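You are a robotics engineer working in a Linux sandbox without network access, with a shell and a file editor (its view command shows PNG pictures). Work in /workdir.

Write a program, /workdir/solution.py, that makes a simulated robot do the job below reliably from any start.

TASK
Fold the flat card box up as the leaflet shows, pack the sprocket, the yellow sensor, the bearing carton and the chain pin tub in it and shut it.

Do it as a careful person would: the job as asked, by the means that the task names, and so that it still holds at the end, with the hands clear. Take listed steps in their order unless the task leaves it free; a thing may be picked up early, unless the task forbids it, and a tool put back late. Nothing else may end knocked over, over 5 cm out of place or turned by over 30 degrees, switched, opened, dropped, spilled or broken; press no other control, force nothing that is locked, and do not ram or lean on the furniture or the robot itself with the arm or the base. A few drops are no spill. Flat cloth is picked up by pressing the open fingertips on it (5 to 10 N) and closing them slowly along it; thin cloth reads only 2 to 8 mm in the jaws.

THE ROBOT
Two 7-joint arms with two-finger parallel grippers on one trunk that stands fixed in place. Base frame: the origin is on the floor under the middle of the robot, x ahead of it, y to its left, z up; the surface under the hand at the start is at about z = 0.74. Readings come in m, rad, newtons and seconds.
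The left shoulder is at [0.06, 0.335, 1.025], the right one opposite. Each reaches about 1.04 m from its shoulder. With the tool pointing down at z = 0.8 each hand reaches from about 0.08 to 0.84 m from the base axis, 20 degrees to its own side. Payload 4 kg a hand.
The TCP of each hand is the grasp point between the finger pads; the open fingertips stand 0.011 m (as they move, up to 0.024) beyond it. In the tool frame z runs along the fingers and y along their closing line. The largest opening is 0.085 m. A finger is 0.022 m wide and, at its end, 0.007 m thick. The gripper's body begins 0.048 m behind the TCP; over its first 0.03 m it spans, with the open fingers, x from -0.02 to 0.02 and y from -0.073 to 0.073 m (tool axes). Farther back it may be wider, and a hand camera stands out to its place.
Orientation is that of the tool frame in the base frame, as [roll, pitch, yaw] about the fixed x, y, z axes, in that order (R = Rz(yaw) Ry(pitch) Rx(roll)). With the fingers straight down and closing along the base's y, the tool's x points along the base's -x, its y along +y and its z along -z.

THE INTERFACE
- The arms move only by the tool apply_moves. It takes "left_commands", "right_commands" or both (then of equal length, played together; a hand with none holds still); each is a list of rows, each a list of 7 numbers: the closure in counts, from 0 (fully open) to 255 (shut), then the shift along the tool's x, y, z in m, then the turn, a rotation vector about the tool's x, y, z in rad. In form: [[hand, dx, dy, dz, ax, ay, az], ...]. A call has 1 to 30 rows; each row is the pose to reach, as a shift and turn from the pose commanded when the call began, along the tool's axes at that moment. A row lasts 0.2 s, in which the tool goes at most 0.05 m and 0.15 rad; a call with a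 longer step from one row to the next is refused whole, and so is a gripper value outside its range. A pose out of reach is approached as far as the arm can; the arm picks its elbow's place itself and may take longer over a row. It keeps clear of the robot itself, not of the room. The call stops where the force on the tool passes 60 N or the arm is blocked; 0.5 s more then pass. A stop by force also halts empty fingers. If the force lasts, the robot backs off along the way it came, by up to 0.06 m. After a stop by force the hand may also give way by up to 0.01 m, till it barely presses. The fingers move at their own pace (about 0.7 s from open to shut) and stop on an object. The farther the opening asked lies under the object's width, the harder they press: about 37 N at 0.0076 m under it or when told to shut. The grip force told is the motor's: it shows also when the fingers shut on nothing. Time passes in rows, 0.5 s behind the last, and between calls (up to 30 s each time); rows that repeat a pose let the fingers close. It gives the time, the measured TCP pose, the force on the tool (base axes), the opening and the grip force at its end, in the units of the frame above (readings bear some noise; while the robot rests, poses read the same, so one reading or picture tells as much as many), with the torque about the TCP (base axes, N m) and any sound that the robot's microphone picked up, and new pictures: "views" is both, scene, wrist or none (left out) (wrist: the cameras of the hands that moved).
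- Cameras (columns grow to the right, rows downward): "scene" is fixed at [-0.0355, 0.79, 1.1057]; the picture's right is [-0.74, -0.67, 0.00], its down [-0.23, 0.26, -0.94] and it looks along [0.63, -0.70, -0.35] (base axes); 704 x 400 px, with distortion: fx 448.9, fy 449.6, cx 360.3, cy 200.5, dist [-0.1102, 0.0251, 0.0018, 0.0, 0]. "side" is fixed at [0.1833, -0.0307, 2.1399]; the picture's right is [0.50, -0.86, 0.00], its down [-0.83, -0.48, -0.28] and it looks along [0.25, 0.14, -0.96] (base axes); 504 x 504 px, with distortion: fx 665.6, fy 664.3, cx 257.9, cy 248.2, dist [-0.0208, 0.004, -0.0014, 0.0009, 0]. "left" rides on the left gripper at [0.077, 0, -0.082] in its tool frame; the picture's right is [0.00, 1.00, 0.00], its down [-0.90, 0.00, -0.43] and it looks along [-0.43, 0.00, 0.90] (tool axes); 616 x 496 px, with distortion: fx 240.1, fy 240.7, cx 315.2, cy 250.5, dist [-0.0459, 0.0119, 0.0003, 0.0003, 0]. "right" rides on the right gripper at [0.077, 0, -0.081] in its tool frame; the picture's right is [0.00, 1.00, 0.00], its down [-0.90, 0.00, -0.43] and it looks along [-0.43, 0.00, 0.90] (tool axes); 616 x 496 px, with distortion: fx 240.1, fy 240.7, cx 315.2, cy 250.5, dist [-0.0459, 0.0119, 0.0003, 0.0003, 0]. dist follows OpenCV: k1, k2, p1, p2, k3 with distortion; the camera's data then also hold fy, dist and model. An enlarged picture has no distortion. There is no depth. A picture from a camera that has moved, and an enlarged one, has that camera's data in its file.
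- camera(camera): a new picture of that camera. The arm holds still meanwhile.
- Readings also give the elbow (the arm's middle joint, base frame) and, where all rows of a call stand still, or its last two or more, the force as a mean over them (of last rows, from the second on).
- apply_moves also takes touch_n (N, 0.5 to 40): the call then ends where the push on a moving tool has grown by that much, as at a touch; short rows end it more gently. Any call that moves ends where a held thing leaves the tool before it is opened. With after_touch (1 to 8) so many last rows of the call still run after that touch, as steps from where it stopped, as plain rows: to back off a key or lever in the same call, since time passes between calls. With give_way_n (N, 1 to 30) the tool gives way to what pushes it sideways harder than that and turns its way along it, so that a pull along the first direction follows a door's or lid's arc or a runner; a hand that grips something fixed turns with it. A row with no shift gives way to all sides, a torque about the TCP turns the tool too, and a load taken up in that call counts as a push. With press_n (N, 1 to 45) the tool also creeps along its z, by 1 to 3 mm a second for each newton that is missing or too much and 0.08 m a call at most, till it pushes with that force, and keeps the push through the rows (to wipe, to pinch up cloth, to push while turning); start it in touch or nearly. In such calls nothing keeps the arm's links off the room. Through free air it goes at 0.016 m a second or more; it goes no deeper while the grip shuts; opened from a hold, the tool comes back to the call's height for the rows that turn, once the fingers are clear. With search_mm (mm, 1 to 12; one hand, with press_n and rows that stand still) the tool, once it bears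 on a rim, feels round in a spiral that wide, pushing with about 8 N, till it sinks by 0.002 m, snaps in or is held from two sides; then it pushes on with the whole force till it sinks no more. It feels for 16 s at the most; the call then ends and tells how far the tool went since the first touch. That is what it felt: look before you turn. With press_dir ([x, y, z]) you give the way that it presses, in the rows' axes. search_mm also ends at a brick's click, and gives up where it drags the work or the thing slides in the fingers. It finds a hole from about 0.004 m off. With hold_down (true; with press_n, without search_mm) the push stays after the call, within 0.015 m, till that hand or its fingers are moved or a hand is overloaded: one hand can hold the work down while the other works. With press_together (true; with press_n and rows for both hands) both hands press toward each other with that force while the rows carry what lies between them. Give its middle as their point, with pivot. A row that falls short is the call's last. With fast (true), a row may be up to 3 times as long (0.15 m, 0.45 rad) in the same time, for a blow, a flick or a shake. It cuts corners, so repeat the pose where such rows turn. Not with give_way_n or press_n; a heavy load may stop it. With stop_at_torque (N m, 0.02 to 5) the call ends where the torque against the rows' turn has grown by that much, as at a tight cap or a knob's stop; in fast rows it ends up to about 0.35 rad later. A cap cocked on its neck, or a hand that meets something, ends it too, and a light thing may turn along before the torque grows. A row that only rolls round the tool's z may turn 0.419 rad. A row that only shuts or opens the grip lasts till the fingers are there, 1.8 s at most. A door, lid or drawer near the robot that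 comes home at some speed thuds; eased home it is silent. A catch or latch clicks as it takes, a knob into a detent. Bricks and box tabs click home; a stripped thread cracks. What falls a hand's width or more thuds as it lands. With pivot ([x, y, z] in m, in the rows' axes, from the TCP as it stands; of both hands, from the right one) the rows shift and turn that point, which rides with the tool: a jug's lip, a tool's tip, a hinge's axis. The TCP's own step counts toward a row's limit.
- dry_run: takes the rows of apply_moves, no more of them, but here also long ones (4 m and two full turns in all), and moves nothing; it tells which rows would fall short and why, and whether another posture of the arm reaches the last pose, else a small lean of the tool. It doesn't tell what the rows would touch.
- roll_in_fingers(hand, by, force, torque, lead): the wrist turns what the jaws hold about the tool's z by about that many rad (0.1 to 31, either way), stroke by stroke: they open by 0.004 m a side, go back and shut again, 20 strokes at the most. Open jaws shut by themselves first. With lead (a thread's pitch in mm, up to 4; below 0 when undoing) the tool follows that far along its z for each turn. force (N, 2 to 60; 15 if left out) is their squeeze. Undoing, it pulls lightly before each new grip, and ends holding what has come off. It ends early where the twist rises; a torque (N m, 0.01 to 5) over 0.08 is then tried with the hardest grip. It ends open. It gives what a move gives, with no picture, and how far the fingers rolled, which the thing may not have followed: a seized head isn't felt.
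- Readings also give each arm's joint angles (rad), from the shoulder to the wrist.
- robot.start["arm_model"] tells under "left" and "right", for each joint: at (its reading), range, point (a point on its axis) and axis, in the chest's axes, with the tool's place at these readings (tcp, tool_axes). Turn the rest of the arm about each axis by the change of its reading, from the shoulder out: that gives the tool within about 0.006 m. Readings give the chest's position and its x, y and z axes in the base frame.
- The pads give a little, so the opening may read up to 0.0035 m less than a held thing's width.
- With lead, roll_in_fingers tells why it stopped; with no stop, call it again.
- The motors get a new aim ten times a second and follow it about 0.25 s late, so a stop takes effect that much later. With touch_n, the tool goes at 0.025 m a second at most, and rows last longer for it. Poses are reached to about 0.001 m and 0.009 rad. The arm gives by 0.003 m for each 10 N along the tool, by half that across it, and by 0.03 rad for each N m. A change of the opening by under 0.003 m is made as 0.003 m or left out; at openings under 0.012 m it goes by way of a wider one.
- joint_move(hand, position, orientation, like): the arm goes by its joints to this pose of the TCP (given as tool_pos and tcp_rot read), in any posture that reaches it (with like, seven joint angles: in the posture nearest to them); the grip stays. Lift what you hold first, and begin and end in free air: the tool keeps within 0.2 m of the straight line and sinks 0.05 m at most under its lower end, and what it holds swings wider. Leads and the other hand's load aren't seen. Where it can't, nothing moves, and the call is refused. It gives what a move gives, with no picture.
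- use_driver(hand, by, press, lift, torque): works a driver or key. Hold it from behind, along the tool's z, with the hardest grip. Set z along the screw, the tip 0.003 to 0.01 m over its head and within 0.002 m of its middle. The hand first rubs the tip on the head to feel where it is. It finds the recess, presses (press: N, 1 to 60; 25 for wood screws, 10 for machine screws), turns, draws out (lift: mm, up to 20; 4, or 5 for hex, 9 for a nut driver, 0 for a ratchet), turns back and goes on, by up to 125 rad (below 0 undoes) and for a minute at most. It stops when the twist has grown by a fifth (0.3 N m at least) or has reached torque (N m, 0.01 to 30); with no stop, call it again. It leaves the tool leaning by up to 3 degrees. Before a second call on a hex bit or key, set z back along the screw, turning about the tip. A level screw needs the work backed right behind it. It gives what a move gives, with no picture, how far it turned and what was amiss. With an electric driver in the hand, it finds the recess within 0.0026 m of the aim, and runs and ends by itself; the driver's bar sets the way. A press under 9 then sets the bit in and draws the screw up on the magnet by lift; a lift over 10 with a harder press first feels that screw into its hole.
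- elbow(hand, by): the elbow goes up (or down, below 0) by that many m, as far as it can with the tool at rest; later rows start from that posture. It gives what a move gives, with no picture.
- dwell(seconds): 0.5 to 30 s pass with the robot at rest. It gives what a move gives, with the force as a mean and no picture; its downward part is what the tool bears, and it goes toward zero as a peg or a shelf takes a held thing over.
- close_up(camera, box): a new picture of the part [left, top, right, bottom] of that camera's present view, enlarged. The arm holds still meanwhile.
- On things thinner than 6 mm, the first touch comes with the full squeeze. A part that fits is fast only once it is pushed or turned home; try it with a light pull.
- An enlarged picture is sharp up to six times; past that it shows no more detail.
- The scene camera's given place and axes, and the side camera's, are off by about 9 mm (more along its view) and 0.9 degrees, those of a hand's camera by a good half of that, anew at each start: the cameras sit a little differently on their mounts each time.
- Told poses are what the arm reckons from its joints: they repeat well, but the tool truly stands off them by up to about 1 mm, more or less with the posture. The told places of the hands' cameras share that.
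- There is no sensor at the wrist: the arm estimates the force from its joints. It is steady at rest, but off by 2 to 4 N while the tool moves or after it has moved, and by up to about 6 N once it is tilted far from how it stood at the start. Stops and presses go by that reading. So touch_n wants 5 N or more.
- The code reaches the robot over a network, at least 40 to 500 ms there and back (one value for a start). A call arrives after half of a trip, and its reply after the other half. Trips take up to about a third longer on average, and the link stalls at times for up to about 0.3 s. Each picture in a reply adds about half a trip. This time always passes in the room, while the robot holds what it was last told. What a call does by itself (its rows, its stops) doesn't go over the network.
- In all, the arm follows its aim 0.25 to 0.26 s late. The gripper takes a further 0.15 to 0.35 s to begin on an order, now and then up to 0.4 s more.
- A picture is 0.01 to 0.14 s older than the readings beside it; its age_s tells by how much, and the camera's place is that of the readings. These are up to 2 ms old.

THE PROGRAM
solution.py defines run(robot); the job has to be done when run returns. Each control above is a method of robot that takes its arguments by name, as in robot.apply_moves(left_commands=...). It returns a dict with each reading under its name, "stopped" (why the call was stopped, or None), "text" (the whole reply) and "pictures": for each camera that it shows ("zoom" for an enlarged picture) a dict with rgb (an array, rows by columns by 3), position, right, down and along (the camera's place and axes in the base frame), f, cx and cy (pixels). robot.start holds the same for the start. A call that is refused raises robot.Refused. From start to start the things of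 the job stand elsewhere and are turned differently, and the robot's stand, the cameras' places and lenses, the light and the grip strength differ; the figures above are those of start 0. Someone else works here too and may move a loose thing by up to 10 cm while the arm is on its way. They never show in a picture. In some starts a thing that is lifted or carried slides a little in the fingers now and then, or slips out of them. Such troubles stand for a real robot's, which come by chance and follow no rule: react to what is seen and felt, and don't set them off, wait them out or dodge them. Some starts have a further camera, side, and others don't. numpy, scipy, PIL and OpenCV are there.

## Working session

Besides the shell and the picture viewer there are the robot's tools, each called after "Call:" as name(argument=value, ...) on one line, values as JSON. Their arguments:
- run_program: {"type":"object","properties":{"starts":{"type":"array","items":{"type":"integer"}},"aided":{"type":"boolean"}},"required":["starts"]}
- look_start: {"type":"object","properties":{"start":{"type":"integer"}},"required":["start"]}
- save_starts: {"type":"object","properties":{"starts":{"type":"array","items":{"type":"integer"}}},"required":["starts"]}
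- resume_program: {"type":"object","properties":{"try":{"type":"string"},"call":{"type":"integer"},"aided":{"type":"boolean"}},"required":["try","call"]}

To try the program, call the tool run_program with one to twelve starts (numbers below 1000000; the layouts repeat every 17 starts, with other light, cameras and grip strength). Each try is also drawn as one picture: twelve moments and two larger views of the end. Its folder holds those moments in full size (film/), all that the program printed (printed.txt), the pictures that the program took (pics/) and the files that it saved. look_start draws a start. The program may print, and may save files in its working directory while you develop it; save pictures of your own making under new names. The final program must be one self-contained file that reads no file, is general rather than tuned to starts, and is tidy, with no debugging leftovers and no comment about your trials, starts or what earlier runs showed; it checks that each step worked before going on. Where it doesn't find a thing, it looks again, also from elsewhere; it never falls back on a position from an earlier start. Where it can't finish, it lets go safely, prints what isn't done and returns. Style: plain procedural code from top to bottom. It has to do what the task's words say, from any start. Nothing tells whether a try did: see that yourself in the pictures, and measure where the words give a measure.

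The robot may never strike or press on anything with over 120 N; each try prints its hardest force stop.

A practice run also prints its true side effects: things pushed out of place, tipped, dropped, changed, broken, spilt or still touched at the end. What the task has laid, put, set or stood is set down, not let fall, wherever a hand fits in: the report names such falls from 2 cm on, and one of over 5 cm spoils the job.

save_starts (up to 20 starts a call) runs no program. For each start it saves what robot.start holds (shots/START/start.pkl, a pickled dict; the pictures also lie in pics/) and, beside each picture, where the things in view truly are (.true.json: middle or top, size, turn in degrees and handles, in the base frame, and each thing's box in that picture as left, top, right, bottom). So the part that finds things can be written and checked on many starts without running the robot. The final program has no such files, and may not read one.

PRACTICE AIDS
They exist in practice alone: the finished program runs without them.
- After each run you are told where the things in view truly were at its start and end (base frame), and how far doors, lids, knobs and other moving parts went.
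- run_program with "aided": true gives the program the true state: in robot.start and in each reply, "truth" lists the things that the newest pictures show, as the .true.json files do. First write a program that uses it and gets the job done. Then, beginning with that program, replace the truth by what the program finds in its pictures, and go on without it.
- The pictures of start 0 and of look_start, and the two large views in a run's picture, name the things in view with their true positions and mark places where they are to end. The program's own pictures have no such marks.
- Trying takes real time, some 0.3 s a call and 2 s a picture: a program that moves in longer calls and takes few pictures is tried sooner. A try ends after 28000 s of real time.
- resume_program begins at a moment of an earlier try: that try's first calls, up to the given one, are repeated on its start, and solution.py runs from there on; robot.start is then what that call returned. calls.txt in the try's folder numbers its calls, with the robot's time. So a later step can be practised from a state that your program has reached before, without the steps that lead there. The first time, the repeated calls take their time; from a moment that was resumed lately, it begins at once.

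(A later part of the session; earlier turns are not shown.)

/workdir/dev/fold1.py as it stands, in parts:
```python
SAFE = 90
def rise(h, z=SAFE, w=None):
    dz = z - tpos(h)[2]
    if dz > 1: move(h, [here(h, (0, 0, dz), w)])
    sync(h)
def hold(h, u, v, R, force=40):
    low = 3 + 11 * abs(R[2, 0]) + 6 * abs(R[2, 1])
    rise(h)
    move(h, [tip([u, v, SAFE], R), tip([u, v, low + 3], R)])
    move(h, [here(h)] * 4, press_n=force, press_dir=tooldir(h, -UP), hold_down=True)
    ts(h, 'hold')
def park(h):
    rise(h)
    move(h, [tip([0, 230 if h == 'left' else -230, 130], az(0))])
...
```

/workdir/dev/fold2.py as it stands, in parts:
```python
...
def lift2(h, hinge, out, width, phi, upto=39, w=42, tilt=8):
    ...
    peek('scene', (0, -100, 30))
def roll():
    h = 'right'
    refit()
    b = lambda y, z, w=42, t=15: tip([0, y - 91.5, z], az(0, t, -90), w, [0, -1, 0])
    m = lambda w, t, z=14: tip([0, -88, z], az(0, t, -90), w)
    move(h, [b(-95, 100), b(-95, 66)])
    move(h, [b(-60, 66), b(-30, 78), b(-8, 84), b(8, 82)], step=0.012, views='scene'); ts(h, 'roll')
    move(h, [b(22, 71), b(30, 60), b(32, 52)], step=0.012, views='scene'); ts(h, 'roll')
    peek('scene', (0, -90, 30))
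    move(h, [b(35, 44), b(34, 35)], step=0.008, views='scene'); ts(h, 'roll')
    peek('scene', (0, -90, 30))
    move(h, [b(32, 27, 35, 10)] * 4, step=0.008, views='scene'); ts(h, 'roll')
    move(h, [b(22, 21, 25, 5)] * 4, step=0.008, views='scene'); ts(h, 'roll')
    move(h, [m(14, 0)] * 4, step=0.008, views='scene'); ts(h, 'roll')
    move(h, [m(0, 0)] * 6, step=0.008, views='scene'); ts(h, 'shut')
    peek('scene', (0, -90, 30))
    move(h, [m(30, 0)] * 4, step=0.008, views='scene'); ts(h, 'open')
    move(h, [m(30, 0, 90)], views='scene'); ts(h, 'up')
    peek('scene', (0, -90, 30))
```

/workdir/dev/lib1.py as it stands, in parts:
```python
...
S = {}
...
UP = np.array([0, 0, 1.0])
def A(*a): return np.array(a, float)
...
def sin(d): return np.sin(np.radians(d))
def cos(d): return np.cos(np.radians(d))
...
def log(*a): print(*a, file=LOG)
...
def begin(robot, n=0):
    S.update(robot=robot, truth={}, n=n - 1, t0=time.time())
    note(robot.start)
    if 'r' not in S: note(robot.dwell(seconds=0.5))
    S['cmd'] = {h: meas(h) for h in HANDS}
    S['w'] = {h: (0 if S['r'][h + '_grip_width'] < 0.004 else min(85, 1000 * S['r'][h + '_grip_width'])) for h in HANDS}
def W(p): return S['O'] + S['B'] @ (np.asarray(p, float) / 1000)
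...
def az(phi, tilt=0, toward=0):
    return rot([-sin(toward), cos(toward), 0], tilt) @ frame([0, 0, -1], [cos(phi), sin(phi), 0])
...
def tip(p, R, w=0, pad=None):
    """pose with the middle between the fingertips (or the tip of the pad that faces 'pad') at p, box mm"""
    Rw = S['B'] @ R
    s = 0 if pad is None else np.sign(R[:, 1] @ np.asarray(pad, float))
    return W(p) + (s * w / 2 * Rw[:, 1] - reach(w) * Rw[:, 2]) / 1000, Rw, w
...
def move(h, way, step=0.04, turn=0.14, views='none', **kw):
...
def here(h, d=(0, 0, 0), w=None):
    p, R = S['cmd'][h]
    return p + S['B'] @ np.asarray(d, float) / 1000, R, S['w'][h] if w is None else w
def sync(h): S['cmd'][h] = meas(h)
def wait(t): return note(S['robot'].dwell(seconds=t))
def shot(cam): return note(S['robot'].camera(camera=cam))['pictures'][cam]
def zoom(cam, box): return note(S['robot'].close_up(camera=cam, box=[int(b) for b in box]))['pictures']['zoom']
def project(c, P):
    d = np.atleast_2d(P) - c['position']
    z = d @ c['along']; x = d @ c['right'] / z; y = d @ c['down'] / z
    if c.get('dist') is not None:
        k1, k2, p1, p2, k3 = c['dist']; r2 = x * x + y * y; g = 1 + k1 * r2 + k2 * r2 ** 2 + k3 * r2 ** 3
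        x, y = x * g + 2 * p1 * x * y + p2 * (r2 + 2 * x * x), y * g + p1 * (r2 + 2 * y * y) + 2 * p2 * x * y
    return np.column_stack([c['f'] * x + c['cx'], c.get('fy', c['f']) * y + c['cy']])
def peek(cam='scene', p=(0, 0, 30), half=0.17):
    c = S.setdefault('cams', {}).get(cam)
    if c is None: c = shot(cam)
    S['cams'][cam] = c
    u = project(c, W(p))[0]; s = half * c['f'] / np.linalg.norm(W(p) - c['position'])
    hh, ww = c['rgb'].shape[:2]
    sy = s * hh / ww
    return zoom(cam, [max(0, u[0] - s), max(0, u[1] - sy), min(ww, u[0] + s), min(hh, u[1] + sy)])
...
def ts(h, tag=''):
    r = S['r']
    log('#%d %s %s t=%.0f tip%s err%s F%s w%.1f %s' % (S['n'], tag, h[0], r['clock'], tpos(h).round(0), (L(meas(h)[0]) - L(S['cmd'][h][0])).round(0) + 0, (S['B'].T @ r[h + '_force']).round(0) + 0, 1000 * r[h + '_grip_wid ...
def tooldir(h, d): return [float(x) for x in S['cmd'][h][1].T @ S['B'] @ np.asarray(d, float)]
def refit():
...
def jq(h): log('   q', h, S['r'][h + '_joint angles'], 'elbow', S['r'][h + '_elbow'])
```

View /workdir/tmp/m.png

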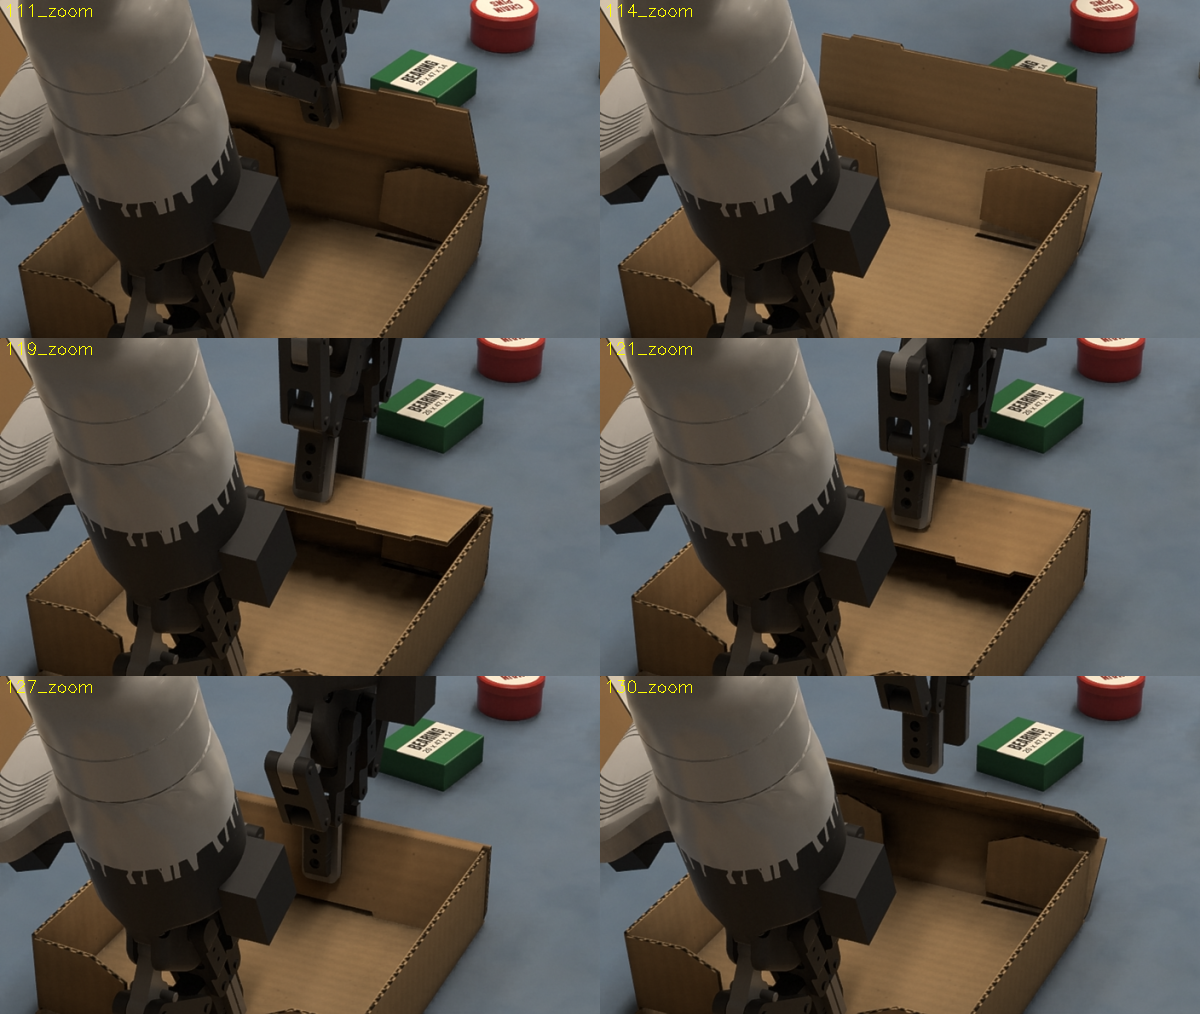

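```bash
cd /workdir && python3 - <<'EOF'
s=open('dev/fold2.py').read()
s=s[:s.index("def roll")]+'''def roll():
    h = 'right'
    refit()
    b = lambda y, z, w=52, t=15: tip([0, y - 91.5, z], az(0, t, -90), w, [0, -1, 0])
    m = lambda w, z=16: tip([0, -93 + max(w, 10) / 2, z], az(0), w)
    move(h, [b(-90, 110), b(-90, 70)])
    move(h, [b(-60, 70), b(-30, 82), b(-10, 90), b(10, 88), b(28, 76), b(38, 62), b(41, 50)], step=0.012, views='scene'); ts(h, 'roll')
    move(h, [b(44, 38, 48)] * 3 + [b(41, 29, 44, 10)] * 3, step=0.008, views='scene'); ts(h, 'roll')
    move(h, [b(35, 21, 37, 5)] * 4, step=0.008, views='scene'); ts(h, 'roll')
    move(h, [m(29, 15)] * 4, step=0.008, views='scene'); ts(h, 'roll')
    move(h, [m(20, 16)] * 4, step=0.008, views='scene'); ts(h, 'roll'); log(S['r']['right_grip_force'])
    move(h, [m(0, 17)] * 6, step=0.008, views='scene'); ts(h, 'shut'); log(S['r']['right_grip_force'])
    peek('scene', (0, -90, 30))
    move(h, [m(13, 17)] * 4, step=0.008, views='scene'); ts(h, 'open')
    move(h, [m(30)] * 4, step=0.008, views='scene'); ts(h, 'open')
    move(h, [m(30, 90)], views='scene'); ts(h, 'up')
    peek('scene', (0, -90, 30))
'''
open('dev/fold2.py','w').write(s)
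EOF
cat > dev/r1.py <<'EOF'
def run(robot):
    begin(robot, 87); roll()
EOF
./mk lib1 fold1 fold2 r1
```

```text
ok
```

Call:
resume_program(try="020_start4", call=87, aided=true)

```text
start 4: the program ran to its end; ended at 228 s after 14 calls; force stops 0; side effects: spares box is still touched; picture: runs/021_start4/film.png
truly, at the start (base frame, m): flat card box middle [0.468, 0.154, 0.741], turned -9.0 degrees; sprocket middle [0.304, -0.171, 0.752], turned 46.0 degrees; flat card box inside top [0.468, 0.156, 0.743], turned -9.0 degrees; yellow sensor middle [0.442, -0.372, 0.75], turned -66.0 degrees; bearing carton middle [0.439, -0.1, 0.75], turned -109.0 degrees; chain pin tub middle [0.403, -0.204, 0.753], turned 39.0 degrees; flat card box right side middle [0.583, 0.137, 0.741], turned to 0.0 degrees (shut 90.0, open 0.0); flat card box right front ear middle [0.565, 0.021, 0.741], turned to -0.0 degrees (shut 90.0, open 0.0); flat card box front wall middle [0.451, 0.04, 0.741], turned to -0.0 degrees (shut 90.0, open 0.0); leaflet middle [0.767, 0.11, 0.873], turned -92.0 degrees; flat card box wall top middle [0.447, 0.013, 0.741], turned to -0.0 degrees (shut 90.0, open 0.0); flat card box right back ear middle [0.599, 0.251, 0.741], turned to 0.0 degrees (shut 90.0, open 0.0); flat card box back wall middle [0.485, 0.269, 0.741], turned to -0.0 degrees (shut 90.0, open 0.0); flat card box inner wall middle [0.443, -0.014, 0.741], turned to 0.0 degrees (shut 90.0, open 0.0); flat card box left side middle [0.354, 0.172, 0.741], turned to 0.0 degrees (shut 90.0, open 0.0); flat card box left front ear middle [0.336, 0.055, 0.741], turned to -0.0 degrees (shut 90.0, open 0.0)
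truly, at the end (base frame, m): flat card box middle [0.475, 0.157, 0.741], turned -9.0 degrees; sprocket middle [0.304, -0.171, 0.752], turned 46.0 degrees; flat card box inside top [0.475, 0.158, 0.743], turned -9.0 degrees; yellow sensor middle [0.442, -0.372, 0.75], turned -66.0 degrees; bearing carton middle [0.439, -0.1, 0.75], turned -109.0 degrees; chain pin tub middle [0.403, -0.204, 0.753], turned 39.0 degrees; flat card box back wall middle [0.493, 0.271, 0.742], turned to 0.5 degrees (shut 90.0, open 0.0); flat card box inner wall middle [0.459, 0.058, 0.8], turned to 36.1 degrees (shut 90.0, open 0.0); flat card box left back ear middle [0.424, 0.256, 0.766], turned to 86.3 degrees (shut 90.0, open 0.0); flat card box right back ear middle [0.555, 0.235, 0.768], turned to 86.3 degrees (shut 90.0, open 0.0); flat card box wall top middle [0.456, 0.038, 0.783], turned to 55.6 degrees (shut 90.0, open 0.0); flat card box front wall middle [0.458, 0.051, 0.76], turned to 51.7 degrees (shut 90.0, open 0.0); flat card box left front ear middle [0.398, 0.078, 0.767], turned to 87.1 degrees (shut 90.0, open 0.0); flat card box right front ear middle [0.524, 0.058, 0.768], turned to 87.0 degrees (shut 90.0, open 0.0); flat card box left side middle [0.383, 0.171, 0.766], turned to 87.6 degrees (shut 90.0, open 0.0); flat card box right side middle [0.567, 0.142, 0.766], turned to 84.8 degrees (shut 90.0, open 0.0)
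truly, parts that move: flat card box right side turns from 90 (shut) to 0 (open) degrees: 0 at the start, 0 to 90.4 on the way, 84.8 at the end; flat card box right front ear turns from 90 (shut) to 0 (open) degrees: -0 at the start, -0 to 97.2 on the way, 87 at the end; flat card box front wall turns from 90 (shut) to 0 (open) degrees: -0 at the start, -0 to 90.6 on the way, 51.7 at the end; flat card box wall top turns from 90 (shut) to 0 (open) degrees: -0 at the start, -0 to 98.1 on the way, 55.6 at the end; flat card box right back ear turns from 90 (shut) to 0 (open) degrees: 0 at the start, 0 to 86.3 on the way, 86.3 at the end; flat card box back wall turns from 90 (shut) to 0 (open) degrees: -0 at the start, -0 to 0.5 on the way, 0.5 at the end; flat card box inner wall turns from 90 (shut) to 0 (open) degrees: 0 at the start, 0 to 67.5 on the way, 36.1 at the end; flat card box left side turns from 90 (shut) to 0 (open) degrees: 0 at the start, 0 to 90.5 on the way, 87.6 at the end
```

```bash
cd /workdir && ./lg; ./mos
```

```text
runs/021_start4 13:56:27
#90 roll r t=214 tip[0 -74 45] err[0 2 1] F[-1 0 5] w52.4 FW=90.1 IW=14.6 LBE=86.3 LFE=97.1 LS=86.7 RBE=86.3 RFE=97.2 RS=86.7 WT=75.6 |[0 -0 1] y-9 t0
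#91 roll r t=216 tip[-0 -71 26] err[0 1 1] F[1 -1 4] w44.9 IW=22.1 LFE=93.6 LS=90.2 RFE=93.6 RS=90.2 WT=95.3 |[0 -0 1] y-9 t0
#92 roll r t=218 tip[-1 -73 21] err[0 1 2] F[0 3 4] w38.5 IW=31.6 LFE=92.2 RFE=92.2 WT=98.0 |[0 -0 1] y-9 t0
#93 roll r t=220 tip[-1 -78 16] err[-1 1 1] F[0 1 5] w29.9 IW=47.7 LFE=91.2 RFE=91.2 |[0 -0 1] y-9 t0
#94 roll r t=221 tip[-1 -82 16] err[-1 1 0] F[0 4 0] w22.4 FW=89.5 IW=60.5 LFE=89.6 RFE=89.6 WT=97.2 |[0 -0 1] y-9 t0
6.8
#95 shut r t=223 tip[-1 -83 16] err[-1 4 -1] F[0 9 1] w21.1 FW=88.7 IW=66.6 WT=93.6 |[0 -0 1] y-9 t0
18.2
#98 open r t=225 tip[-1 -84 15] err[-1 3 -2] F[1 7 1] w20.9 IW=67.5 WT=93.0 |[0 -1 1] y-9 t0
#99 open r t=227 tip[-0 -78 16] err[0 0 0] F[2 -2 1] w31.2 IW=55.9 LS=89.2 RFE=90.2 RS=89.2 WT=90.7 |[0 -1 1] y-9 t0
#100 up r t=228 tip[-0 -78 90] err[0 0 0] F[1 0 0] w29.9 FW=51.7 IW=36.1 LFE=87.1 LS=87.6 RFE=87.0 RS=84.8 WT=55.6 |[1 -0 1] y-9 t0
116_scene 117_scene 119_scene 120_scene 121_scene 122_scene 123_scene 124_scene 125_scene 126_zoom 127_scene 128_scene 129_scene 130_zoom 
```

View /workdir/tmp/m.png

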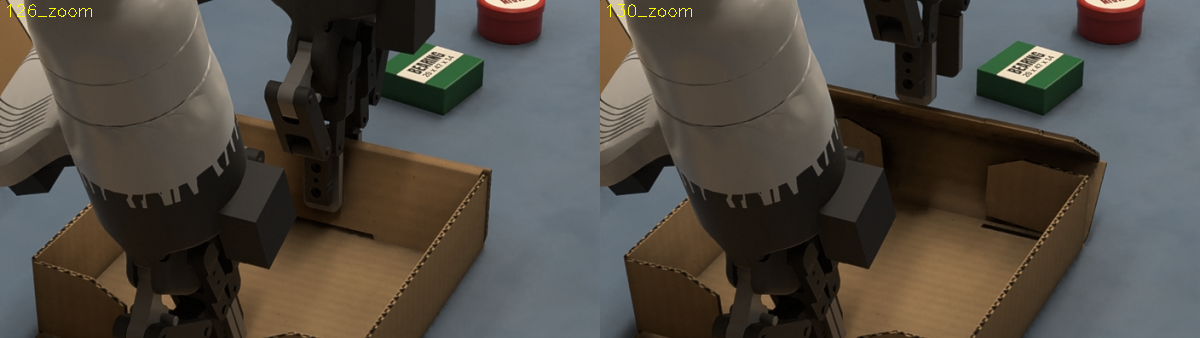

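```bash
cd /workdir && cat > dev/r1.py <<'EOF'
def run(robot):
    begin(robot, 95); refit(); h = 'right'; S['w'][h] = 0
    wait(2); ts(h); log(S['r']['right_grip_force'])
    peek('scene', (-50, -80, 10), 0.06)
    peek('side', (-50, -80, 10), 0.1)
    c = shot('right'); u = project(c, W([50, -75, 3]))[0]; log(u)
    zoom('right', [u[0] - 70, u[1] - 56, u[0] + 70, u[1] + 56])
    m = lambda y, z, t=0: tip([0, y - 91.5, z], az(0, t, -90), 0)
    p, R = S['cmd'][h]
    for t in (4, 8, 12):
        move(h, [m(8, 17, t)] * 4, views='scene'); ts(h, 'tilt %d' % t); log(S['r']['right_grip_force'])
    for t in (6, 0):
        move(h, [m(4, 17, t)] * 4, views='scene'); ts(h, 'tilt %d' % t); log(S['r']['right_grip_force'])
    peek('scene', (-50, -80, 10), 0.06)
EOF
./mk lib1 fold1 fold2 r1
```

```text
ok
```

Call:
resume_program(try="021_start4", call=95, aided=true)

```text
start 4: the program ran to its end; ended at 236 s after 14 calls; force stops 0; side effects: spares box is still touched; spares box front is still touched; spares box inner is still touched; picture: runs/022_start4/film.png
truly, at the start (base frame, m): flat card box middle [0.468, 0.154, 0.741], turned -9.0 degrees; sprocket middle [0.304, -0.171, 0.752], turned 46.0 degrees; flat card box inside top [0.468, 0.156, 0.743], turned -9.0 degrees; yellow sensor middle [0.442, -0.372, 0.75], turned -66.0 degrees; bearing carton middle [0.439, -0.1, 0.75], turned -109.0 degrees; chain pin tub middle [0.403, -0.204, 0.753], turned 39.0 degrees; flat card box right side middle [0.583, 0.137, 0.741], turned to 0.0 degrees (shut 90.0, open 0.0); flat card box right front ear middle [0.565, 0.021, 0.741], turned to -0.0 degrees (shut 90.0, open 0.0); flat card box front wall middle [0.451, 0.04, 0.741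], turned to -0.0 degrees (shut 90.0, open 0.0); leaflet middle [0.767, 0.11, 0.873], turned -92.0 degrees; flat card box wall top middle [0.447, 0.013, 0.741], turned to -0.0 degrees (shut 90.0, open 0.0); flat card box right back ear middle [0.599, 0.251, 0.741], turned to 0.0 degrees (shut 90.0, open 0.0); flat card box back wall middle [0.485, 0.269, 0.741], turned to -0.0 degrees (shut 90.0, open 0.0); flat card box inner wall middle [0.443, -0.014, 0.741], turned to 0.0 degrees (shut 90.0, open 0.0); flat card box left side middle [0.354, 0.172, 0.741], turned to 0.0 degrees (shut 90.0, open 0.0); flat card box left front ear middle [0.336, 0.055, 0.741], turned to -0.0 degrees (shut 90.0, open 0.0)
truly, at the end (base frame, m): flat card box middle [0.475, 0.155, 0.741], turned -9.0 degrees; sprocket middle [0.304, -0.171, 0.752], turned 46.0 degrees; flat card box inside top [0.475, 0.157, 0.743], turned -9.0 degrees; yellow sensor middle [0.442, -0.372, 0.75], turned -66.0 degrees; bearing carton middle [0.439, -0.1, 0.75], turned -109.0 degrees; chain pin tub middle [0.403, -0.204, 0.753], turned 39.0 degrees; flat card box wall top middle [0.461, 0.068, 0.791], turned to 69.4 degrees (shut 90.0, open 0.0); flat card box inner wall middle [0.461, 0.072, 0.768], turned to 109.2 degrees (shut 90.0, open 0.0); flat card box front wall middle [0.46, 0.065, 0.766], turned to 89.9 degrees (shut 90.0, open 0.0); flat card box back wall middle [0.493, 0.27, 0.742], turned to 0.5 degrees (shut 90.0, open 0.0); flat card box left front ear middle [0.399, 0.078, 0.765], turned to 89.6 degrees (shut 90.0, open 0.0); flat card box right front ear middle [0.522, 0.058, 0.766], turned to 89.6 degrees (shut 90.0, open 0.0); flat card box left back ear middle [0.425, 0.254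, 0.765], turned to 86.3 degrees (shut 90.0, open 0.0); flat card box right back ear middle [0.553, 0.234, 0.765], turned to 86.3 degrees (shut 90.0, open 0.0); flat card box left side middle [0.384, 0.17, 0.766], turned to 90.2 degrees (shut 90.0, open 0.0); flat card box right side middle [0.565, 0.141, 0.766], turned to 89.9 degrees (shut 90.0, open 0.0)
truly, parts that move: flat card box right side turns from 90 (shut) to 0 (open) degrees: 0 at the start, 0 to 90.4 on the way, 89.9 at the end; flat card box right front ear turns from 90 (shut) to 0 (open) degrees: -0 at the start, -0 to 97.2 on the way, 89.6 at the end; flat card box front wall turns from 90 (shut) to 0 (open) degrees: -0 at the start, -0 to 90.6 on the way, 89.9 at the end; flat card box wall top turns from 90 (shut) to 0 (open) degrees: -0 at the start, -0 to 98.1 on the way, 69.4 at the end; flat card box right back ear turns from 90 (shut) to 0 (open) degrees: 0 at the start, 0 to 86.3 on the way, 86.3 at the end; flat card box back wall turns from 90 (shut) to 0 (open) degrees: -0 at the start, -0 to 0.5 on the way, 0.5 at the end; flat card box inner wall turns from 90 (shut) to 0 (open) degrees: 0 at the start, 0 to 109.2 on the way, 109.2 at the end; flat card box left side turns from 90 (shut) to 0 (open) degrees: 0 at the start, 0 to 90.5 on the way, 90.2 at the end
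```

```bash
cd /workdir && ./lg; ./mos
```

```text
runs/022_start4 13:58:18
#97 r t=226 tip[-1 -83 16] err[0 0 0] F[1 9 2] w20.9 FW=88.7 IW=66.7 LBE=86.3 LFE=89.6 LS=90.4 RBE=86.3 RFE=89.6 RS=90.3 WT=93.5 |[-1 0 1] y-9 t0
17.8
[299.4715 193.6369]
#104 tilt 4 r t=229 tip[-1 -85 16] err[-1 -1 -1] F[1 8 0] w18.0 IW=81.8 WT=83.5 |[1 -0 1] y-9 t0
16.3
#105 tilt 8 r t=231 tip[-1 -86 17] err[-1 -2 0] F[0 5 0] w15.6 IW=93.2 WT=76.3 |[1 -0 1] y-9 t0
21.8
#106 tilt 12 r t=232 tip[-1 -86 17] err[-1 -2 0] F[-1 6 1] w14.7 IW=98.8 WT=73.1 |[1 -0 1] y-9 t0
22.1
#107 tilt 6 r t=234 tip[-1 -88 17] err[-1 0 0] F[-1 7 0] w12.8 FW=89.4 IW=103.5 WT=70.7 |[1 -1 1] y-9 t0
18.9
#108 tilt 0 r t=236 tip[-1 -89 18] err[-1 -1 1] F[0 6 1] w10.3 IW=108.6 WT=69.6 |[1 -1 1] y-9 t0
14.0
127_scene 128_scene 130_scene 131_zoom 132_side 133_zoom 134_right 135_zoom 136_scene 137_scene 138_scene 139_scene 140_scene 141_zoom 
```

View /workdir/tmp/m.png

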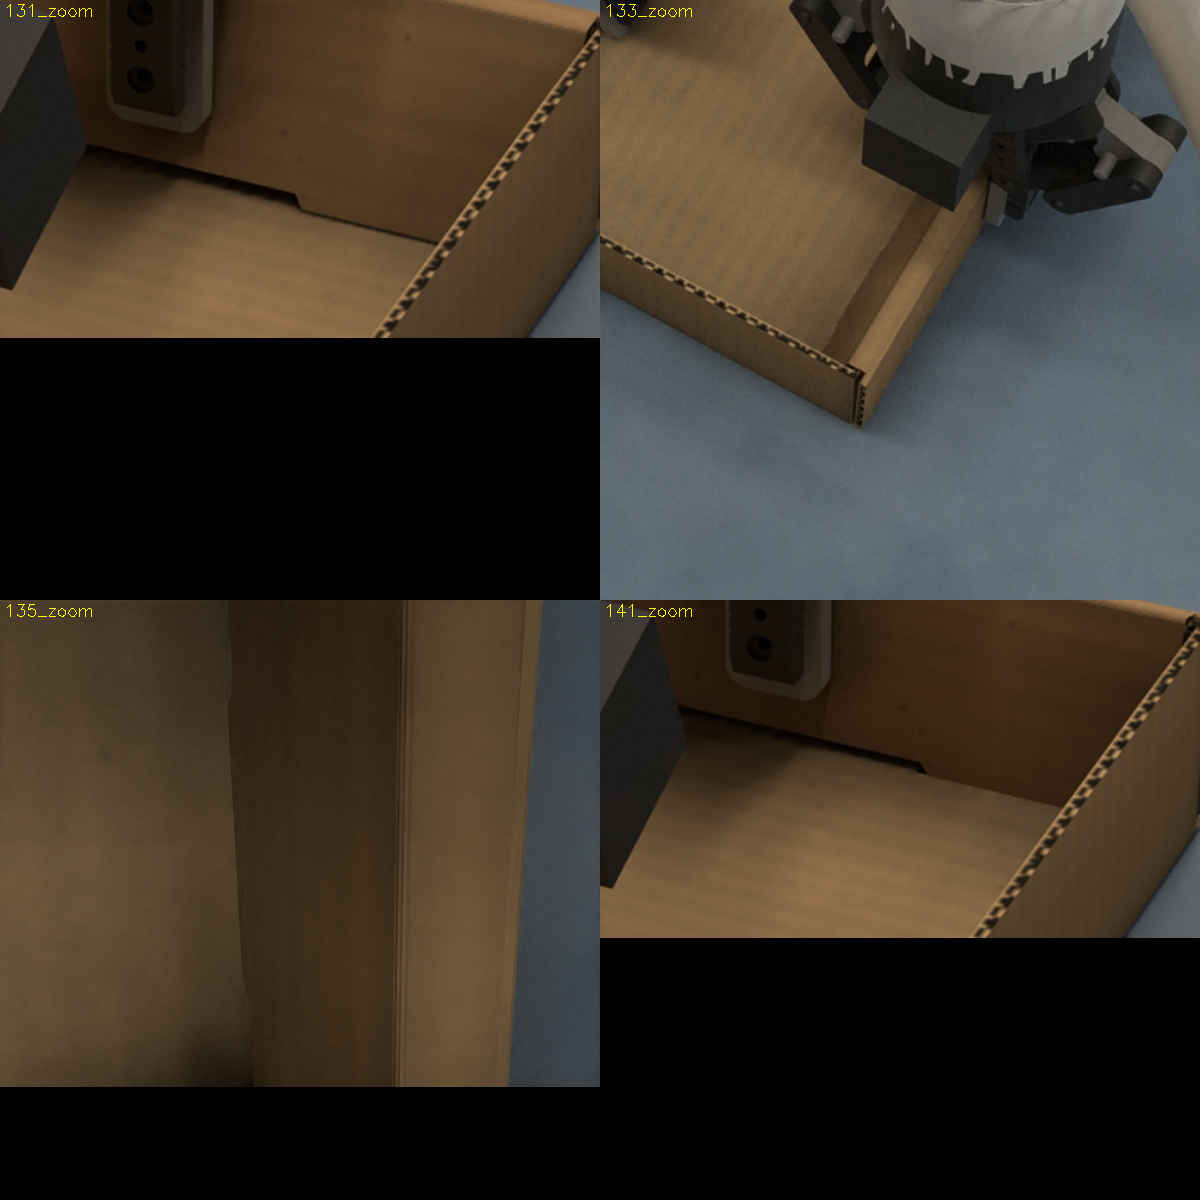

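```bash
cd /workdir && cat > dev/r1.py <<'EOF'
def run(robot):
    begin(robot, 108); refit(); h = 'right'; S['w'][h] = 0
    m = lambda y, z, t=0, w=0: tip([0, y - 91.5, z], az(0, t, -90), w)
    for z in (14, 11, 8):
        move(h, [m(3.5, z)] * 2, views='scene'); ts(h, 'down %d' % z); log(S['r']['right_grip_force'], S['r'].get('sound'), list(S['r'].keys())[-6:])
    peek('scene', (-50, -80, 10), 0.06)
    move(h, [m(3.5, 10, 0, 30)] * 4, views='scene'); ts(h, 'open')
    move(h, [m(3.5, 90, 0, 30)], views='scene'); ts(h, 'up')
    peek('scene', (-50, -80, 10), 0.06)
    peek('scene')
EOF
./mk lib1 fold1 fold2 r1
```

```text
ok
```

Call:
resume_program(try="022_start4", call=108, aided=true)

```text
start 4: the program ran to its end; ended at 243 s after 10 calls; force stops 0; side effects: spares box is still touched; picture: runs/023_start4/film.png
truly, at the start (base frame, m): flat card box middle [0.468, 0.154, 0.741], turned -9.0 degrees; sprocket middle [0.304, -0.171, 0.752], turned 46.0 degrees; flat card box inside top [0.468, 0.156, 0.743], turned -9.0 degrees; yellow sensor middle [0.442, -0.372, 0.75], turned -66.0 degrees; bearing carton middle [0.439, -0.1, 0.75], turned -109.0 degrees; chain pin tub middle [0.403, -0.204, 0.753], turned 39.0 degrees; flat card box right side middle [0.583, 0.137, 0.741], turned to 0.0 degrees (shut 90.0, open 0.0); flat card box right front ear middle [0.565, 0.021, 0.741], turned to -0.0 degrees (shut 90.0, open 0.0); flat card box front wall middle [0.451, 0.04, 0.741], turned to -0.0 degrees (shut 90.0, open 0.0); leaflet middle [0.767, 0.11, 0.873], turned -92.0 degrees; flat card box wall top middle [0.447, 0.013, 0.741], turned to -0.0 degrees (shut 90.0, open 0.0); flat card box right back ear middle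 [0.599, 0.251, 0.741], turned to 0.0 degrees (shut 90.0, open 0.0); flat card box back wall middle [0.485, 0.269, 0.741], turned to -0.0 degrees (shut 90.0, open 0.0); flat card box inner wall middle [0.443, -0.014, 0.741], turned to 0.0 degrees (shut 90.0, open 0.0); flat card box left side middle [0.354, 0.172, 0.741], turned to 0.0 degrees (shut 90.0, open 0.0); flat card box left front ear middle [0.336, 0.055, 0.741], turned to -0.0 degrees (shut 90.0, open 0.0)
truly, at the end (base frame, m): flat card box middle [0.475, 0.155, 0.741], turned -9.0 degrees; sprocket middle [0.304, -0.171, 0.752], turned 46.0 degrees; flat card box inside top [0.475, 0.157, 0.743], turned -9.0 degrees; yellow sensor middle [0.442, -0.372, 0.75], turned -66.0 degrees; bearing carton middle [0.439, -0.1, 0.75], turned -109.0 degrees; chain pin tub middle [0.403, -0.204, 0.753], turned 39.0 degrees; flat card box back wall middle [0.493, 0.27, 0.742], turned to 0.5 degrees (shut 90.0, open 0.0); flat card box wall top middle [0.461, 0.068, 0.79], turned to 78.1 degrees (shut 90.0, open 0.0); flat card box left back ear middle [0.425, 0.254, 0.765], turned to 86.3 degrees (shut 90.0, open 0.0); flat card box right back ear middle [0.553, 0.234, 0.766], turned to 86.3 degrees (shut 90.0, open 0.0); flat card box inner wall middle [0.462, 0.072, 0.767], turned to 100.9 degrees (shut 90.0, open 0.0); flat card box front wall middle [0.46, 0.065, 0.766], turned to 89.5 degrees (shut 90.0, open 0.0); flat card box right front ear middle [0.523, 0.058, 0.766], turned to 89.6 degrees (shut 90.0, open 0.0); flat card box left side middle [0.385, 0.17, 0.766], turned to 90.2 degrees (shut 90.0, open 0.0); flat card box right side middle [0.565, 0.141, 0.766], turned to 89.6 degrees (shut 90.0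, open 0.0); flat card box lid middle [0.511, 0.379, 0.742], turned to -0.5 degrees (shut 90.0, open 0.0)
truly, parts that move: flat card box right side turns from 90 (shut) to 0 (open) degrees: 0 at the start, 0 to 90.3 on the way, 89.6 at the end; flat card box right front ear turns from 90 (shut) to 0 (open) degrees: -0 at the start, -0 to 89.6 on the way, 89.6 at the end; flat card box front wall turns from 90 (shut) to 0 (open) degrees: -0 at the start, -0 to 90 on the way, 89.5 at the end; flat card box wall top turns from 90 (shut) to 0 (open) degrees: -0 at the start, -0 to 93.6 on the way, 78.1 at the end; flat card box right back ear turns from 90 (shut) to 0 (open) degrees: 0 at the start, 0 to 86.3 on the way, 86.3 at the end; flat card box back wall turns from 90 (shut) to 0 (open) degrees: -0 at the start, -0 to 0.5 on the way, 0.5 at the end; flat card box inner wall turns from 90 (shut) to 0 (open) degrees: 0 at the start, 0 to 109.3 on the way, 100.9 at the end; flat card box left side turns from 90 (shut) to 0 (open) degrees: 0 at the start, 0 to 90.4 on the way, 90.2 at the end
```

```bash
cd /workdir && ./lg; ./mos
```

```text
runs/023_start4 13:59:30
#110 down 14 r t=237 tip[-1 -88 18] err[-1 0 4] F[-3 3 8] w9.7 FW=90.0 IW=109.3 LBE=86.3 LS=90.2 RBE=86.3 RFE=89.6 RS=89.9 WT=70.8 |[0 -0 1] y-9 t0
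19.8 None ['right_elbow', "right joints allow a turn about the tool's z of", 'chest position', 'chest axes', 'truth', 'pictures']
#111 down 11 r t=238 tip[-1 -88 18] err[-1 0 7] F[-5 1 13] w9.7 IW=108.7 WT=71.5 |[0 -0 1] y-9 t0
20.0 None ['right_elbow', "right joints allow a turn about the tool's z of", 'chest position', 'chest axes', 'truth', 'pictures']
#112 down 8 r t=239 tip[-1 -88 18] err[-1 0 10] F[-6 0 19] w9.7 IW=107.2 WT=73.0 |[0 -0 1] y-9 t0
19.8 None ['right_elbow', "right joints allow a turn about the tool's z of", 'chest position', 'chest axes', 'truth', 'pictures']
#115 open r t=241 tip[1 -92 9] err[1 -3 -1] F[0 -1 0] w30.4 IW=100.9 LFE=89.6 WT=78.1 |[0 -0 1] y-9 t0
#116 up r t=242 tip[1 -91 90] err[1 -3 0] F[0 1 -1] w30.4 |[0 -0 1] y-9 t0
143_scene 144_scene 145_scene 146_scene 147_scene 148_scene 149_zoom 150_scene 151_scene 152_zoom 153_zoom 
```

View /workdir/tmp/m.png

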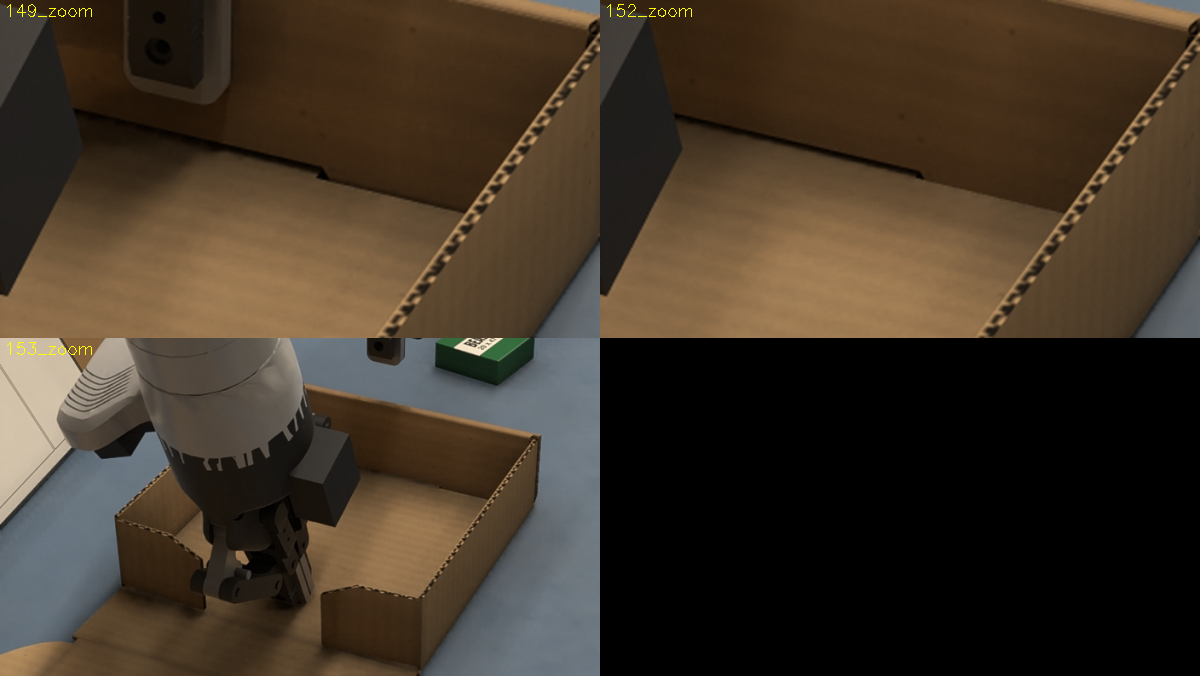

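```bash
cd /workdir && cat > dev/fold3.py <<'EOF'
def raise_flap(h, hinge, out, width, phi, angle, seconds):
    f = lift2(h, hinge, out, width, phi)
    out = A(*out, 0)
    move(h, [here(h, out * 32)], views='scene'); sync(h); ts(h, 'let go')
    refit()
    r = width - 9
    move(h, [f(width + 12, 20), f(width + 12, 2)])
    way = [f(width * cos(a) - 1, np.clip(width * sin(a) - 10, 2, r)) for a in np.arange(15, 80, 10)]
    over = [f(r * cos(a) + 1.5 * sin(a), 1.5 + r * sin(a) - 1.5 * cos(a)) for a in np.linspace(85, angle, 6)]
    move(h, way + over, step=0.012, views='scene'); ts(h, 'over')
    wait(seconds); ts(h, 'held')
    move(h, over[::-1] + [f(22, r), f(22, SAFE)], step=0.02, views='scene'); ts(h, 'rest')
def seat():
    h = 'right'
    R = az(0)
    move(h, [tip([0, -86.5, 90], R)] * 4 + [tip([0, -86.5, 56], R)])
    move(h, [here(h)] * 10, press_n=30, press_dir=tooldir(h, -UP), views='scene'); ts(h, 'seat'); log(S['r']['text'][-300:])
    rise(h); refit(); ts(h)
def wings():
    park('right'); park('left')
    move('left', [tip([0, 380, 130], az(90))])
    hold('right', 55, 215, az(0, 40, -80)); refit(); jq('right')
    raise_flap('left', (-86, 235), (-1, 0), 41, 90, 156, 10)
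    move('left', [tip([0, 380, 130], az(90))])
    hold('right', -50, 215, az(0, 40, -90)); refit()
    raise_flap('left', (86, 235), (1, 0), 41, 90, 156, 10)
    move('left', [tip([0, 380, 130], az(0))])
    hold('right', 0, 175, az(0, 35, -90)); refit()
    raise_flap('left', (0, 310), (0, 1), 40, 0, 175, 10)
    peek('scene', (0, 200, 30))
def lid_up():
    hold('right', 0, -10, az(0, 20, -90)); refit()
    h = 'left'
    def m(a, w=0, s=13):
        return tip([0, 91.5 + 217.5 * cos(a) - s * sin(a), 1.5 + 217.5 * sin(a) + s * cos(a)], az(0, a + 3, -90), w)
    move(h, [m(0, 35, SAFE), m(0, 35)])
    move(h, [m(0)] * 5, views='scene'); ts(h, 'pinch')
    move(h, [m(a) for a in np.arange(4, 50, 4)], views='scene'); ts(h, 'carry')
    peek('scene', (0, 200, 80), 0.25)
    wait(5)
    move(h, [m(a) for a in (40, 32, 24)] + [m(24, 35)] * 4 + [m(24, 35, 80)], views='scene'); ts(h, 'rest'); sync(h)
    peek('scene', (0, 200, 80), 0.25)
EOF
cat > dev/r1.py <<'EOF'
def run(robot):
    begin(robot, 116); refit(); seat(); wings(); lid_up()
EOF
./mk lib1 fold1 fold2 fold3 r1
```

```text
ok
```

Call:
resume_program(try="023_start4", call=116, aided=true)

```text
start 4: the program ran to its end; ended at 294 s after 24 calls; force stops 0; side effects: none; picture: runs/024_start4/film.png
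truly, at the start (base frame, m): flat card box middle [0.468, 0.154, 0.741], turned -9.0 degrees; sprocket middle [0.304, -0.171, 0.752], turned 46.0 degrees; flat card box inside top [0.468, 0.156, 0.743], turned -9.0 degrees; yellow sensor middle [0.442, -0.372, 0.75], turned -66.0 degrees; bearing carton middle [0.439, -0.1, 0.75], turned -109.0 degrees; chain pin tub middle [0.403, -0.204, 0.753], turned 39.0 degrees; flat card box right side middle [0.583, 0.137, 0.741], turned to 0.0 degrees (shut 90.0, open 0.0); flat card box right front ear middle [0.565, 0.021, 0.741], turned to -0.0 degrees (shut 90.0, open 0.0); flat card box front wall middle [0.451, 0.04, 0.741], turned to -0.0 degrees (shut 90.0, open 0.0); leaflet middle [0.767, 0.11, 0.873], turned -92.0 degrees; flat card box wall top middle [0.447, 0.013, 0.741], turned to -0.0 degrees (shut 90.0, open 0.0); flat card box right back ear middle [0.599, 0.251, 0.741], turned to 0.0 degrees (shut 90.0, open 0.0); flat card box back wall middle [0.485, 0.269, 0.741], turned to -0.0 degrees (shut 90.0, open 0.0); flat card box inner wall middle [0.443, -0.014, 0.741], turned to 0.0 degrees (shut 90.0, open 0.0); flat card box left side middle [0.354, 0.172, 0.741], turned to 0.0 degrees (shut 90.0, open 0.0); flat card box left front ear middle [0.336, 0.055, 0.741], turned to -0.0 degrees (shut 90.0, open 0.0)
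truly, at the end (base frame, m): flat card box middle [0.481, 0.157, 0.742], turned -8.0 degrees; sprocket middle [0.304, -0.171, 0.752], turned 46.0 degrees; flat card box inside top [0.481, 0.158, 0.743], turned -8.0 degrees; yellow sensor middle [0.442, -0.372, 0.75], turned -66.0 degrees; bearing carton middle [0.439, -0.1, 0.75], turned -109.0 degrees; chain pin tub middle [0.403, -0.204, 0.753], turned 39.0 degrees; flat card box right lid wing middle [0.618, 0.369, 0.742], turned to 0.4 degrees (shut 90.0, open 0.0); flat card box lid middle [0.513, 0.381, 0.741], turned to 0.0 degrees (shut 90.0, open 0.0); flat card box right back ear middle [0.558, 0.237, 0.766], turned to 86.2 degrees (shut 90.0, open 0.0); flat card box back wall middle [0.497, 0.271, 0.742], turned to -0.0 degrees (shut 90.0, open 0.0); flat card box left lid wing middle [0.427, 0.396, 0.76], turned to 91.2 degrees (shut 90.0, open 0.0); flat card box lid flap middle [0.528, 0.486, 0.742], turned to 0.2 degrees (shut 90.0, open 0.0); flat card box left back ear middle [0.43, 0.255, 0.765], turned to 86.2 degrees (shut 90.0, open 0.0); flat card box right side middle [0.572, 0.144, 0.766], turned to 89.4 degrees (shut 90.0, open 0.0); flat card box left side middle [0.391, 0.17, 0.766], turned to 90.0 degrees (shut 90.0, open 0.0); flat card box right front ear middle [0.531, 0.06, 0.766], turned to 89.6 degrees (shut 90.0, open 0.0)
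truly, parts that move: flat card box right side turns from 90 (shut) to 0 (open) degrees: 0 at the start, 0 to 89.9 on the way, 89.4 at the end; flat card box right front ear turns from 90 (shut) to 0 (open) degrees: -0 at the start, -0 to 90.1 on the way, 89.6 at the end; flat card box front wall turns from 90 (shut) to 0 (open) degrees: -0 at the start, -0 to 90.6 on the way, 89.4 at the end; flat card box wall top turns from 90 (shut) to 0 (open) degrees: -0 at the start, -0 to 91.5 on the way, 91.5 at the end; flat card box right back ear turns from 90 (shut) to 0 (open) degrees: 0 at the start, 0 to 86.3 on the way, 86.2 at the end; flat card box back wall turns from 90 (shut) to 0 (open) degrees: -0 at the start, -0.1 to 0.5 on the way, -0 at the end; flat card box inner wall turns from 90 (shut) to 0 (open) degrees: 0 at the start, 0 to 109.3 on the way, 87.6 at the end; flat card box left side turns from 90 (shut) to 0 (open) degrees: 0 at the start, 0 to 90.2 on the way, 90 at the end
```

```bash
cd /workdir && ./lg; ./mos
```

```text
runs/024_start4 14:01:56
 #119 says: heard: click, click
#119 seat r t=247 tip[-0 -85 50] err[0 0 0] F[-5 -8 29] w0.0 FW=90.6 IW=87.9 LBE=86.3 LS=90.1 RBE=86.3 RFE=90.1 RS=89.4 WT=91.2 |[0 -0 1] y-9 t0
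ngles: [0.878, 0.84, 0.18, 1.363, -0.168, 0.951, -0.817]
right_elbow: [0.2651, -0.0921, 1.305]
right joints allow a turn about the tool's z of: [2.793, -4.712]
chest position: [-0.0012, -0.0003, 1.0248]
chest axes: [[1.0, 0.0, 0.0013], [0.0, 1.0, 0.0004], [-0.0013, -0.0004, 1.0]]
heard: click, click
#121 r t=248 tip[-1 -86 72] err[0 0 0] F[0 0 -2] w0.0 FW=89.4 |[0 -0 1] y-9 t0
#128 hold r t=262 tip[56 217 5] err[0 0 0] F[-4 -6 18] w0.0 
 q right [0.702, 1.33, -0.178, 0.677, -0.545, 0.73, -0.515] elbow [0.376, -0.0709, 1.1261]
#131 edge l t=267 tip[-103 235 3] err[-1 0 0] F[-2 0 5] w43.1 |[-0 -0 2] y-9 t0
#132 lifted l t=272 tip[-84 235 26] err[0 0 0] F[-12 1 4] w46.0 LLW=36.2 |[12 4 2] y-9 t0
#133 let go l t=273 tip[-106 236 28] err[0 0 0] F[1 1 0] w42.9 LLW=12.8 |[12 4 2] y-9 t0
#136 over l t=278 tip[-38 235 20] err[-1 0 1] F[-1 0 4] w43.1 LLW=152.1 |[0 -0 2] y-9 t0
#137 held l t=288 tip[-37 235 20] err[-1 0 1] F[-2 0 3] w43.1 
#138 rest l t=291 tip[-88 235 93] err[-1 0 0] F[1 -1 0] w42.5 LLW=91.2 |[0 -0 2] y-9 t0
FAR right [0.712, 1.253, -0.145, 0.663, -0.52, 0.817, -0.595]
153_scene 154_scene 156_scene 158_scene 167_scene 170_scene 171_scene 172_scene 174_scene 176_scene Traceback (most recent call last):
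  File "/workdir/./mos", line 11, in <module>
    H=max(i.shape[0] for i in ims); ims=[cv2.copyMakeBorder(i,0,H-i.shape[0],0,0,0) for i in ims]
ValueError: max() iterable argument is empty
```

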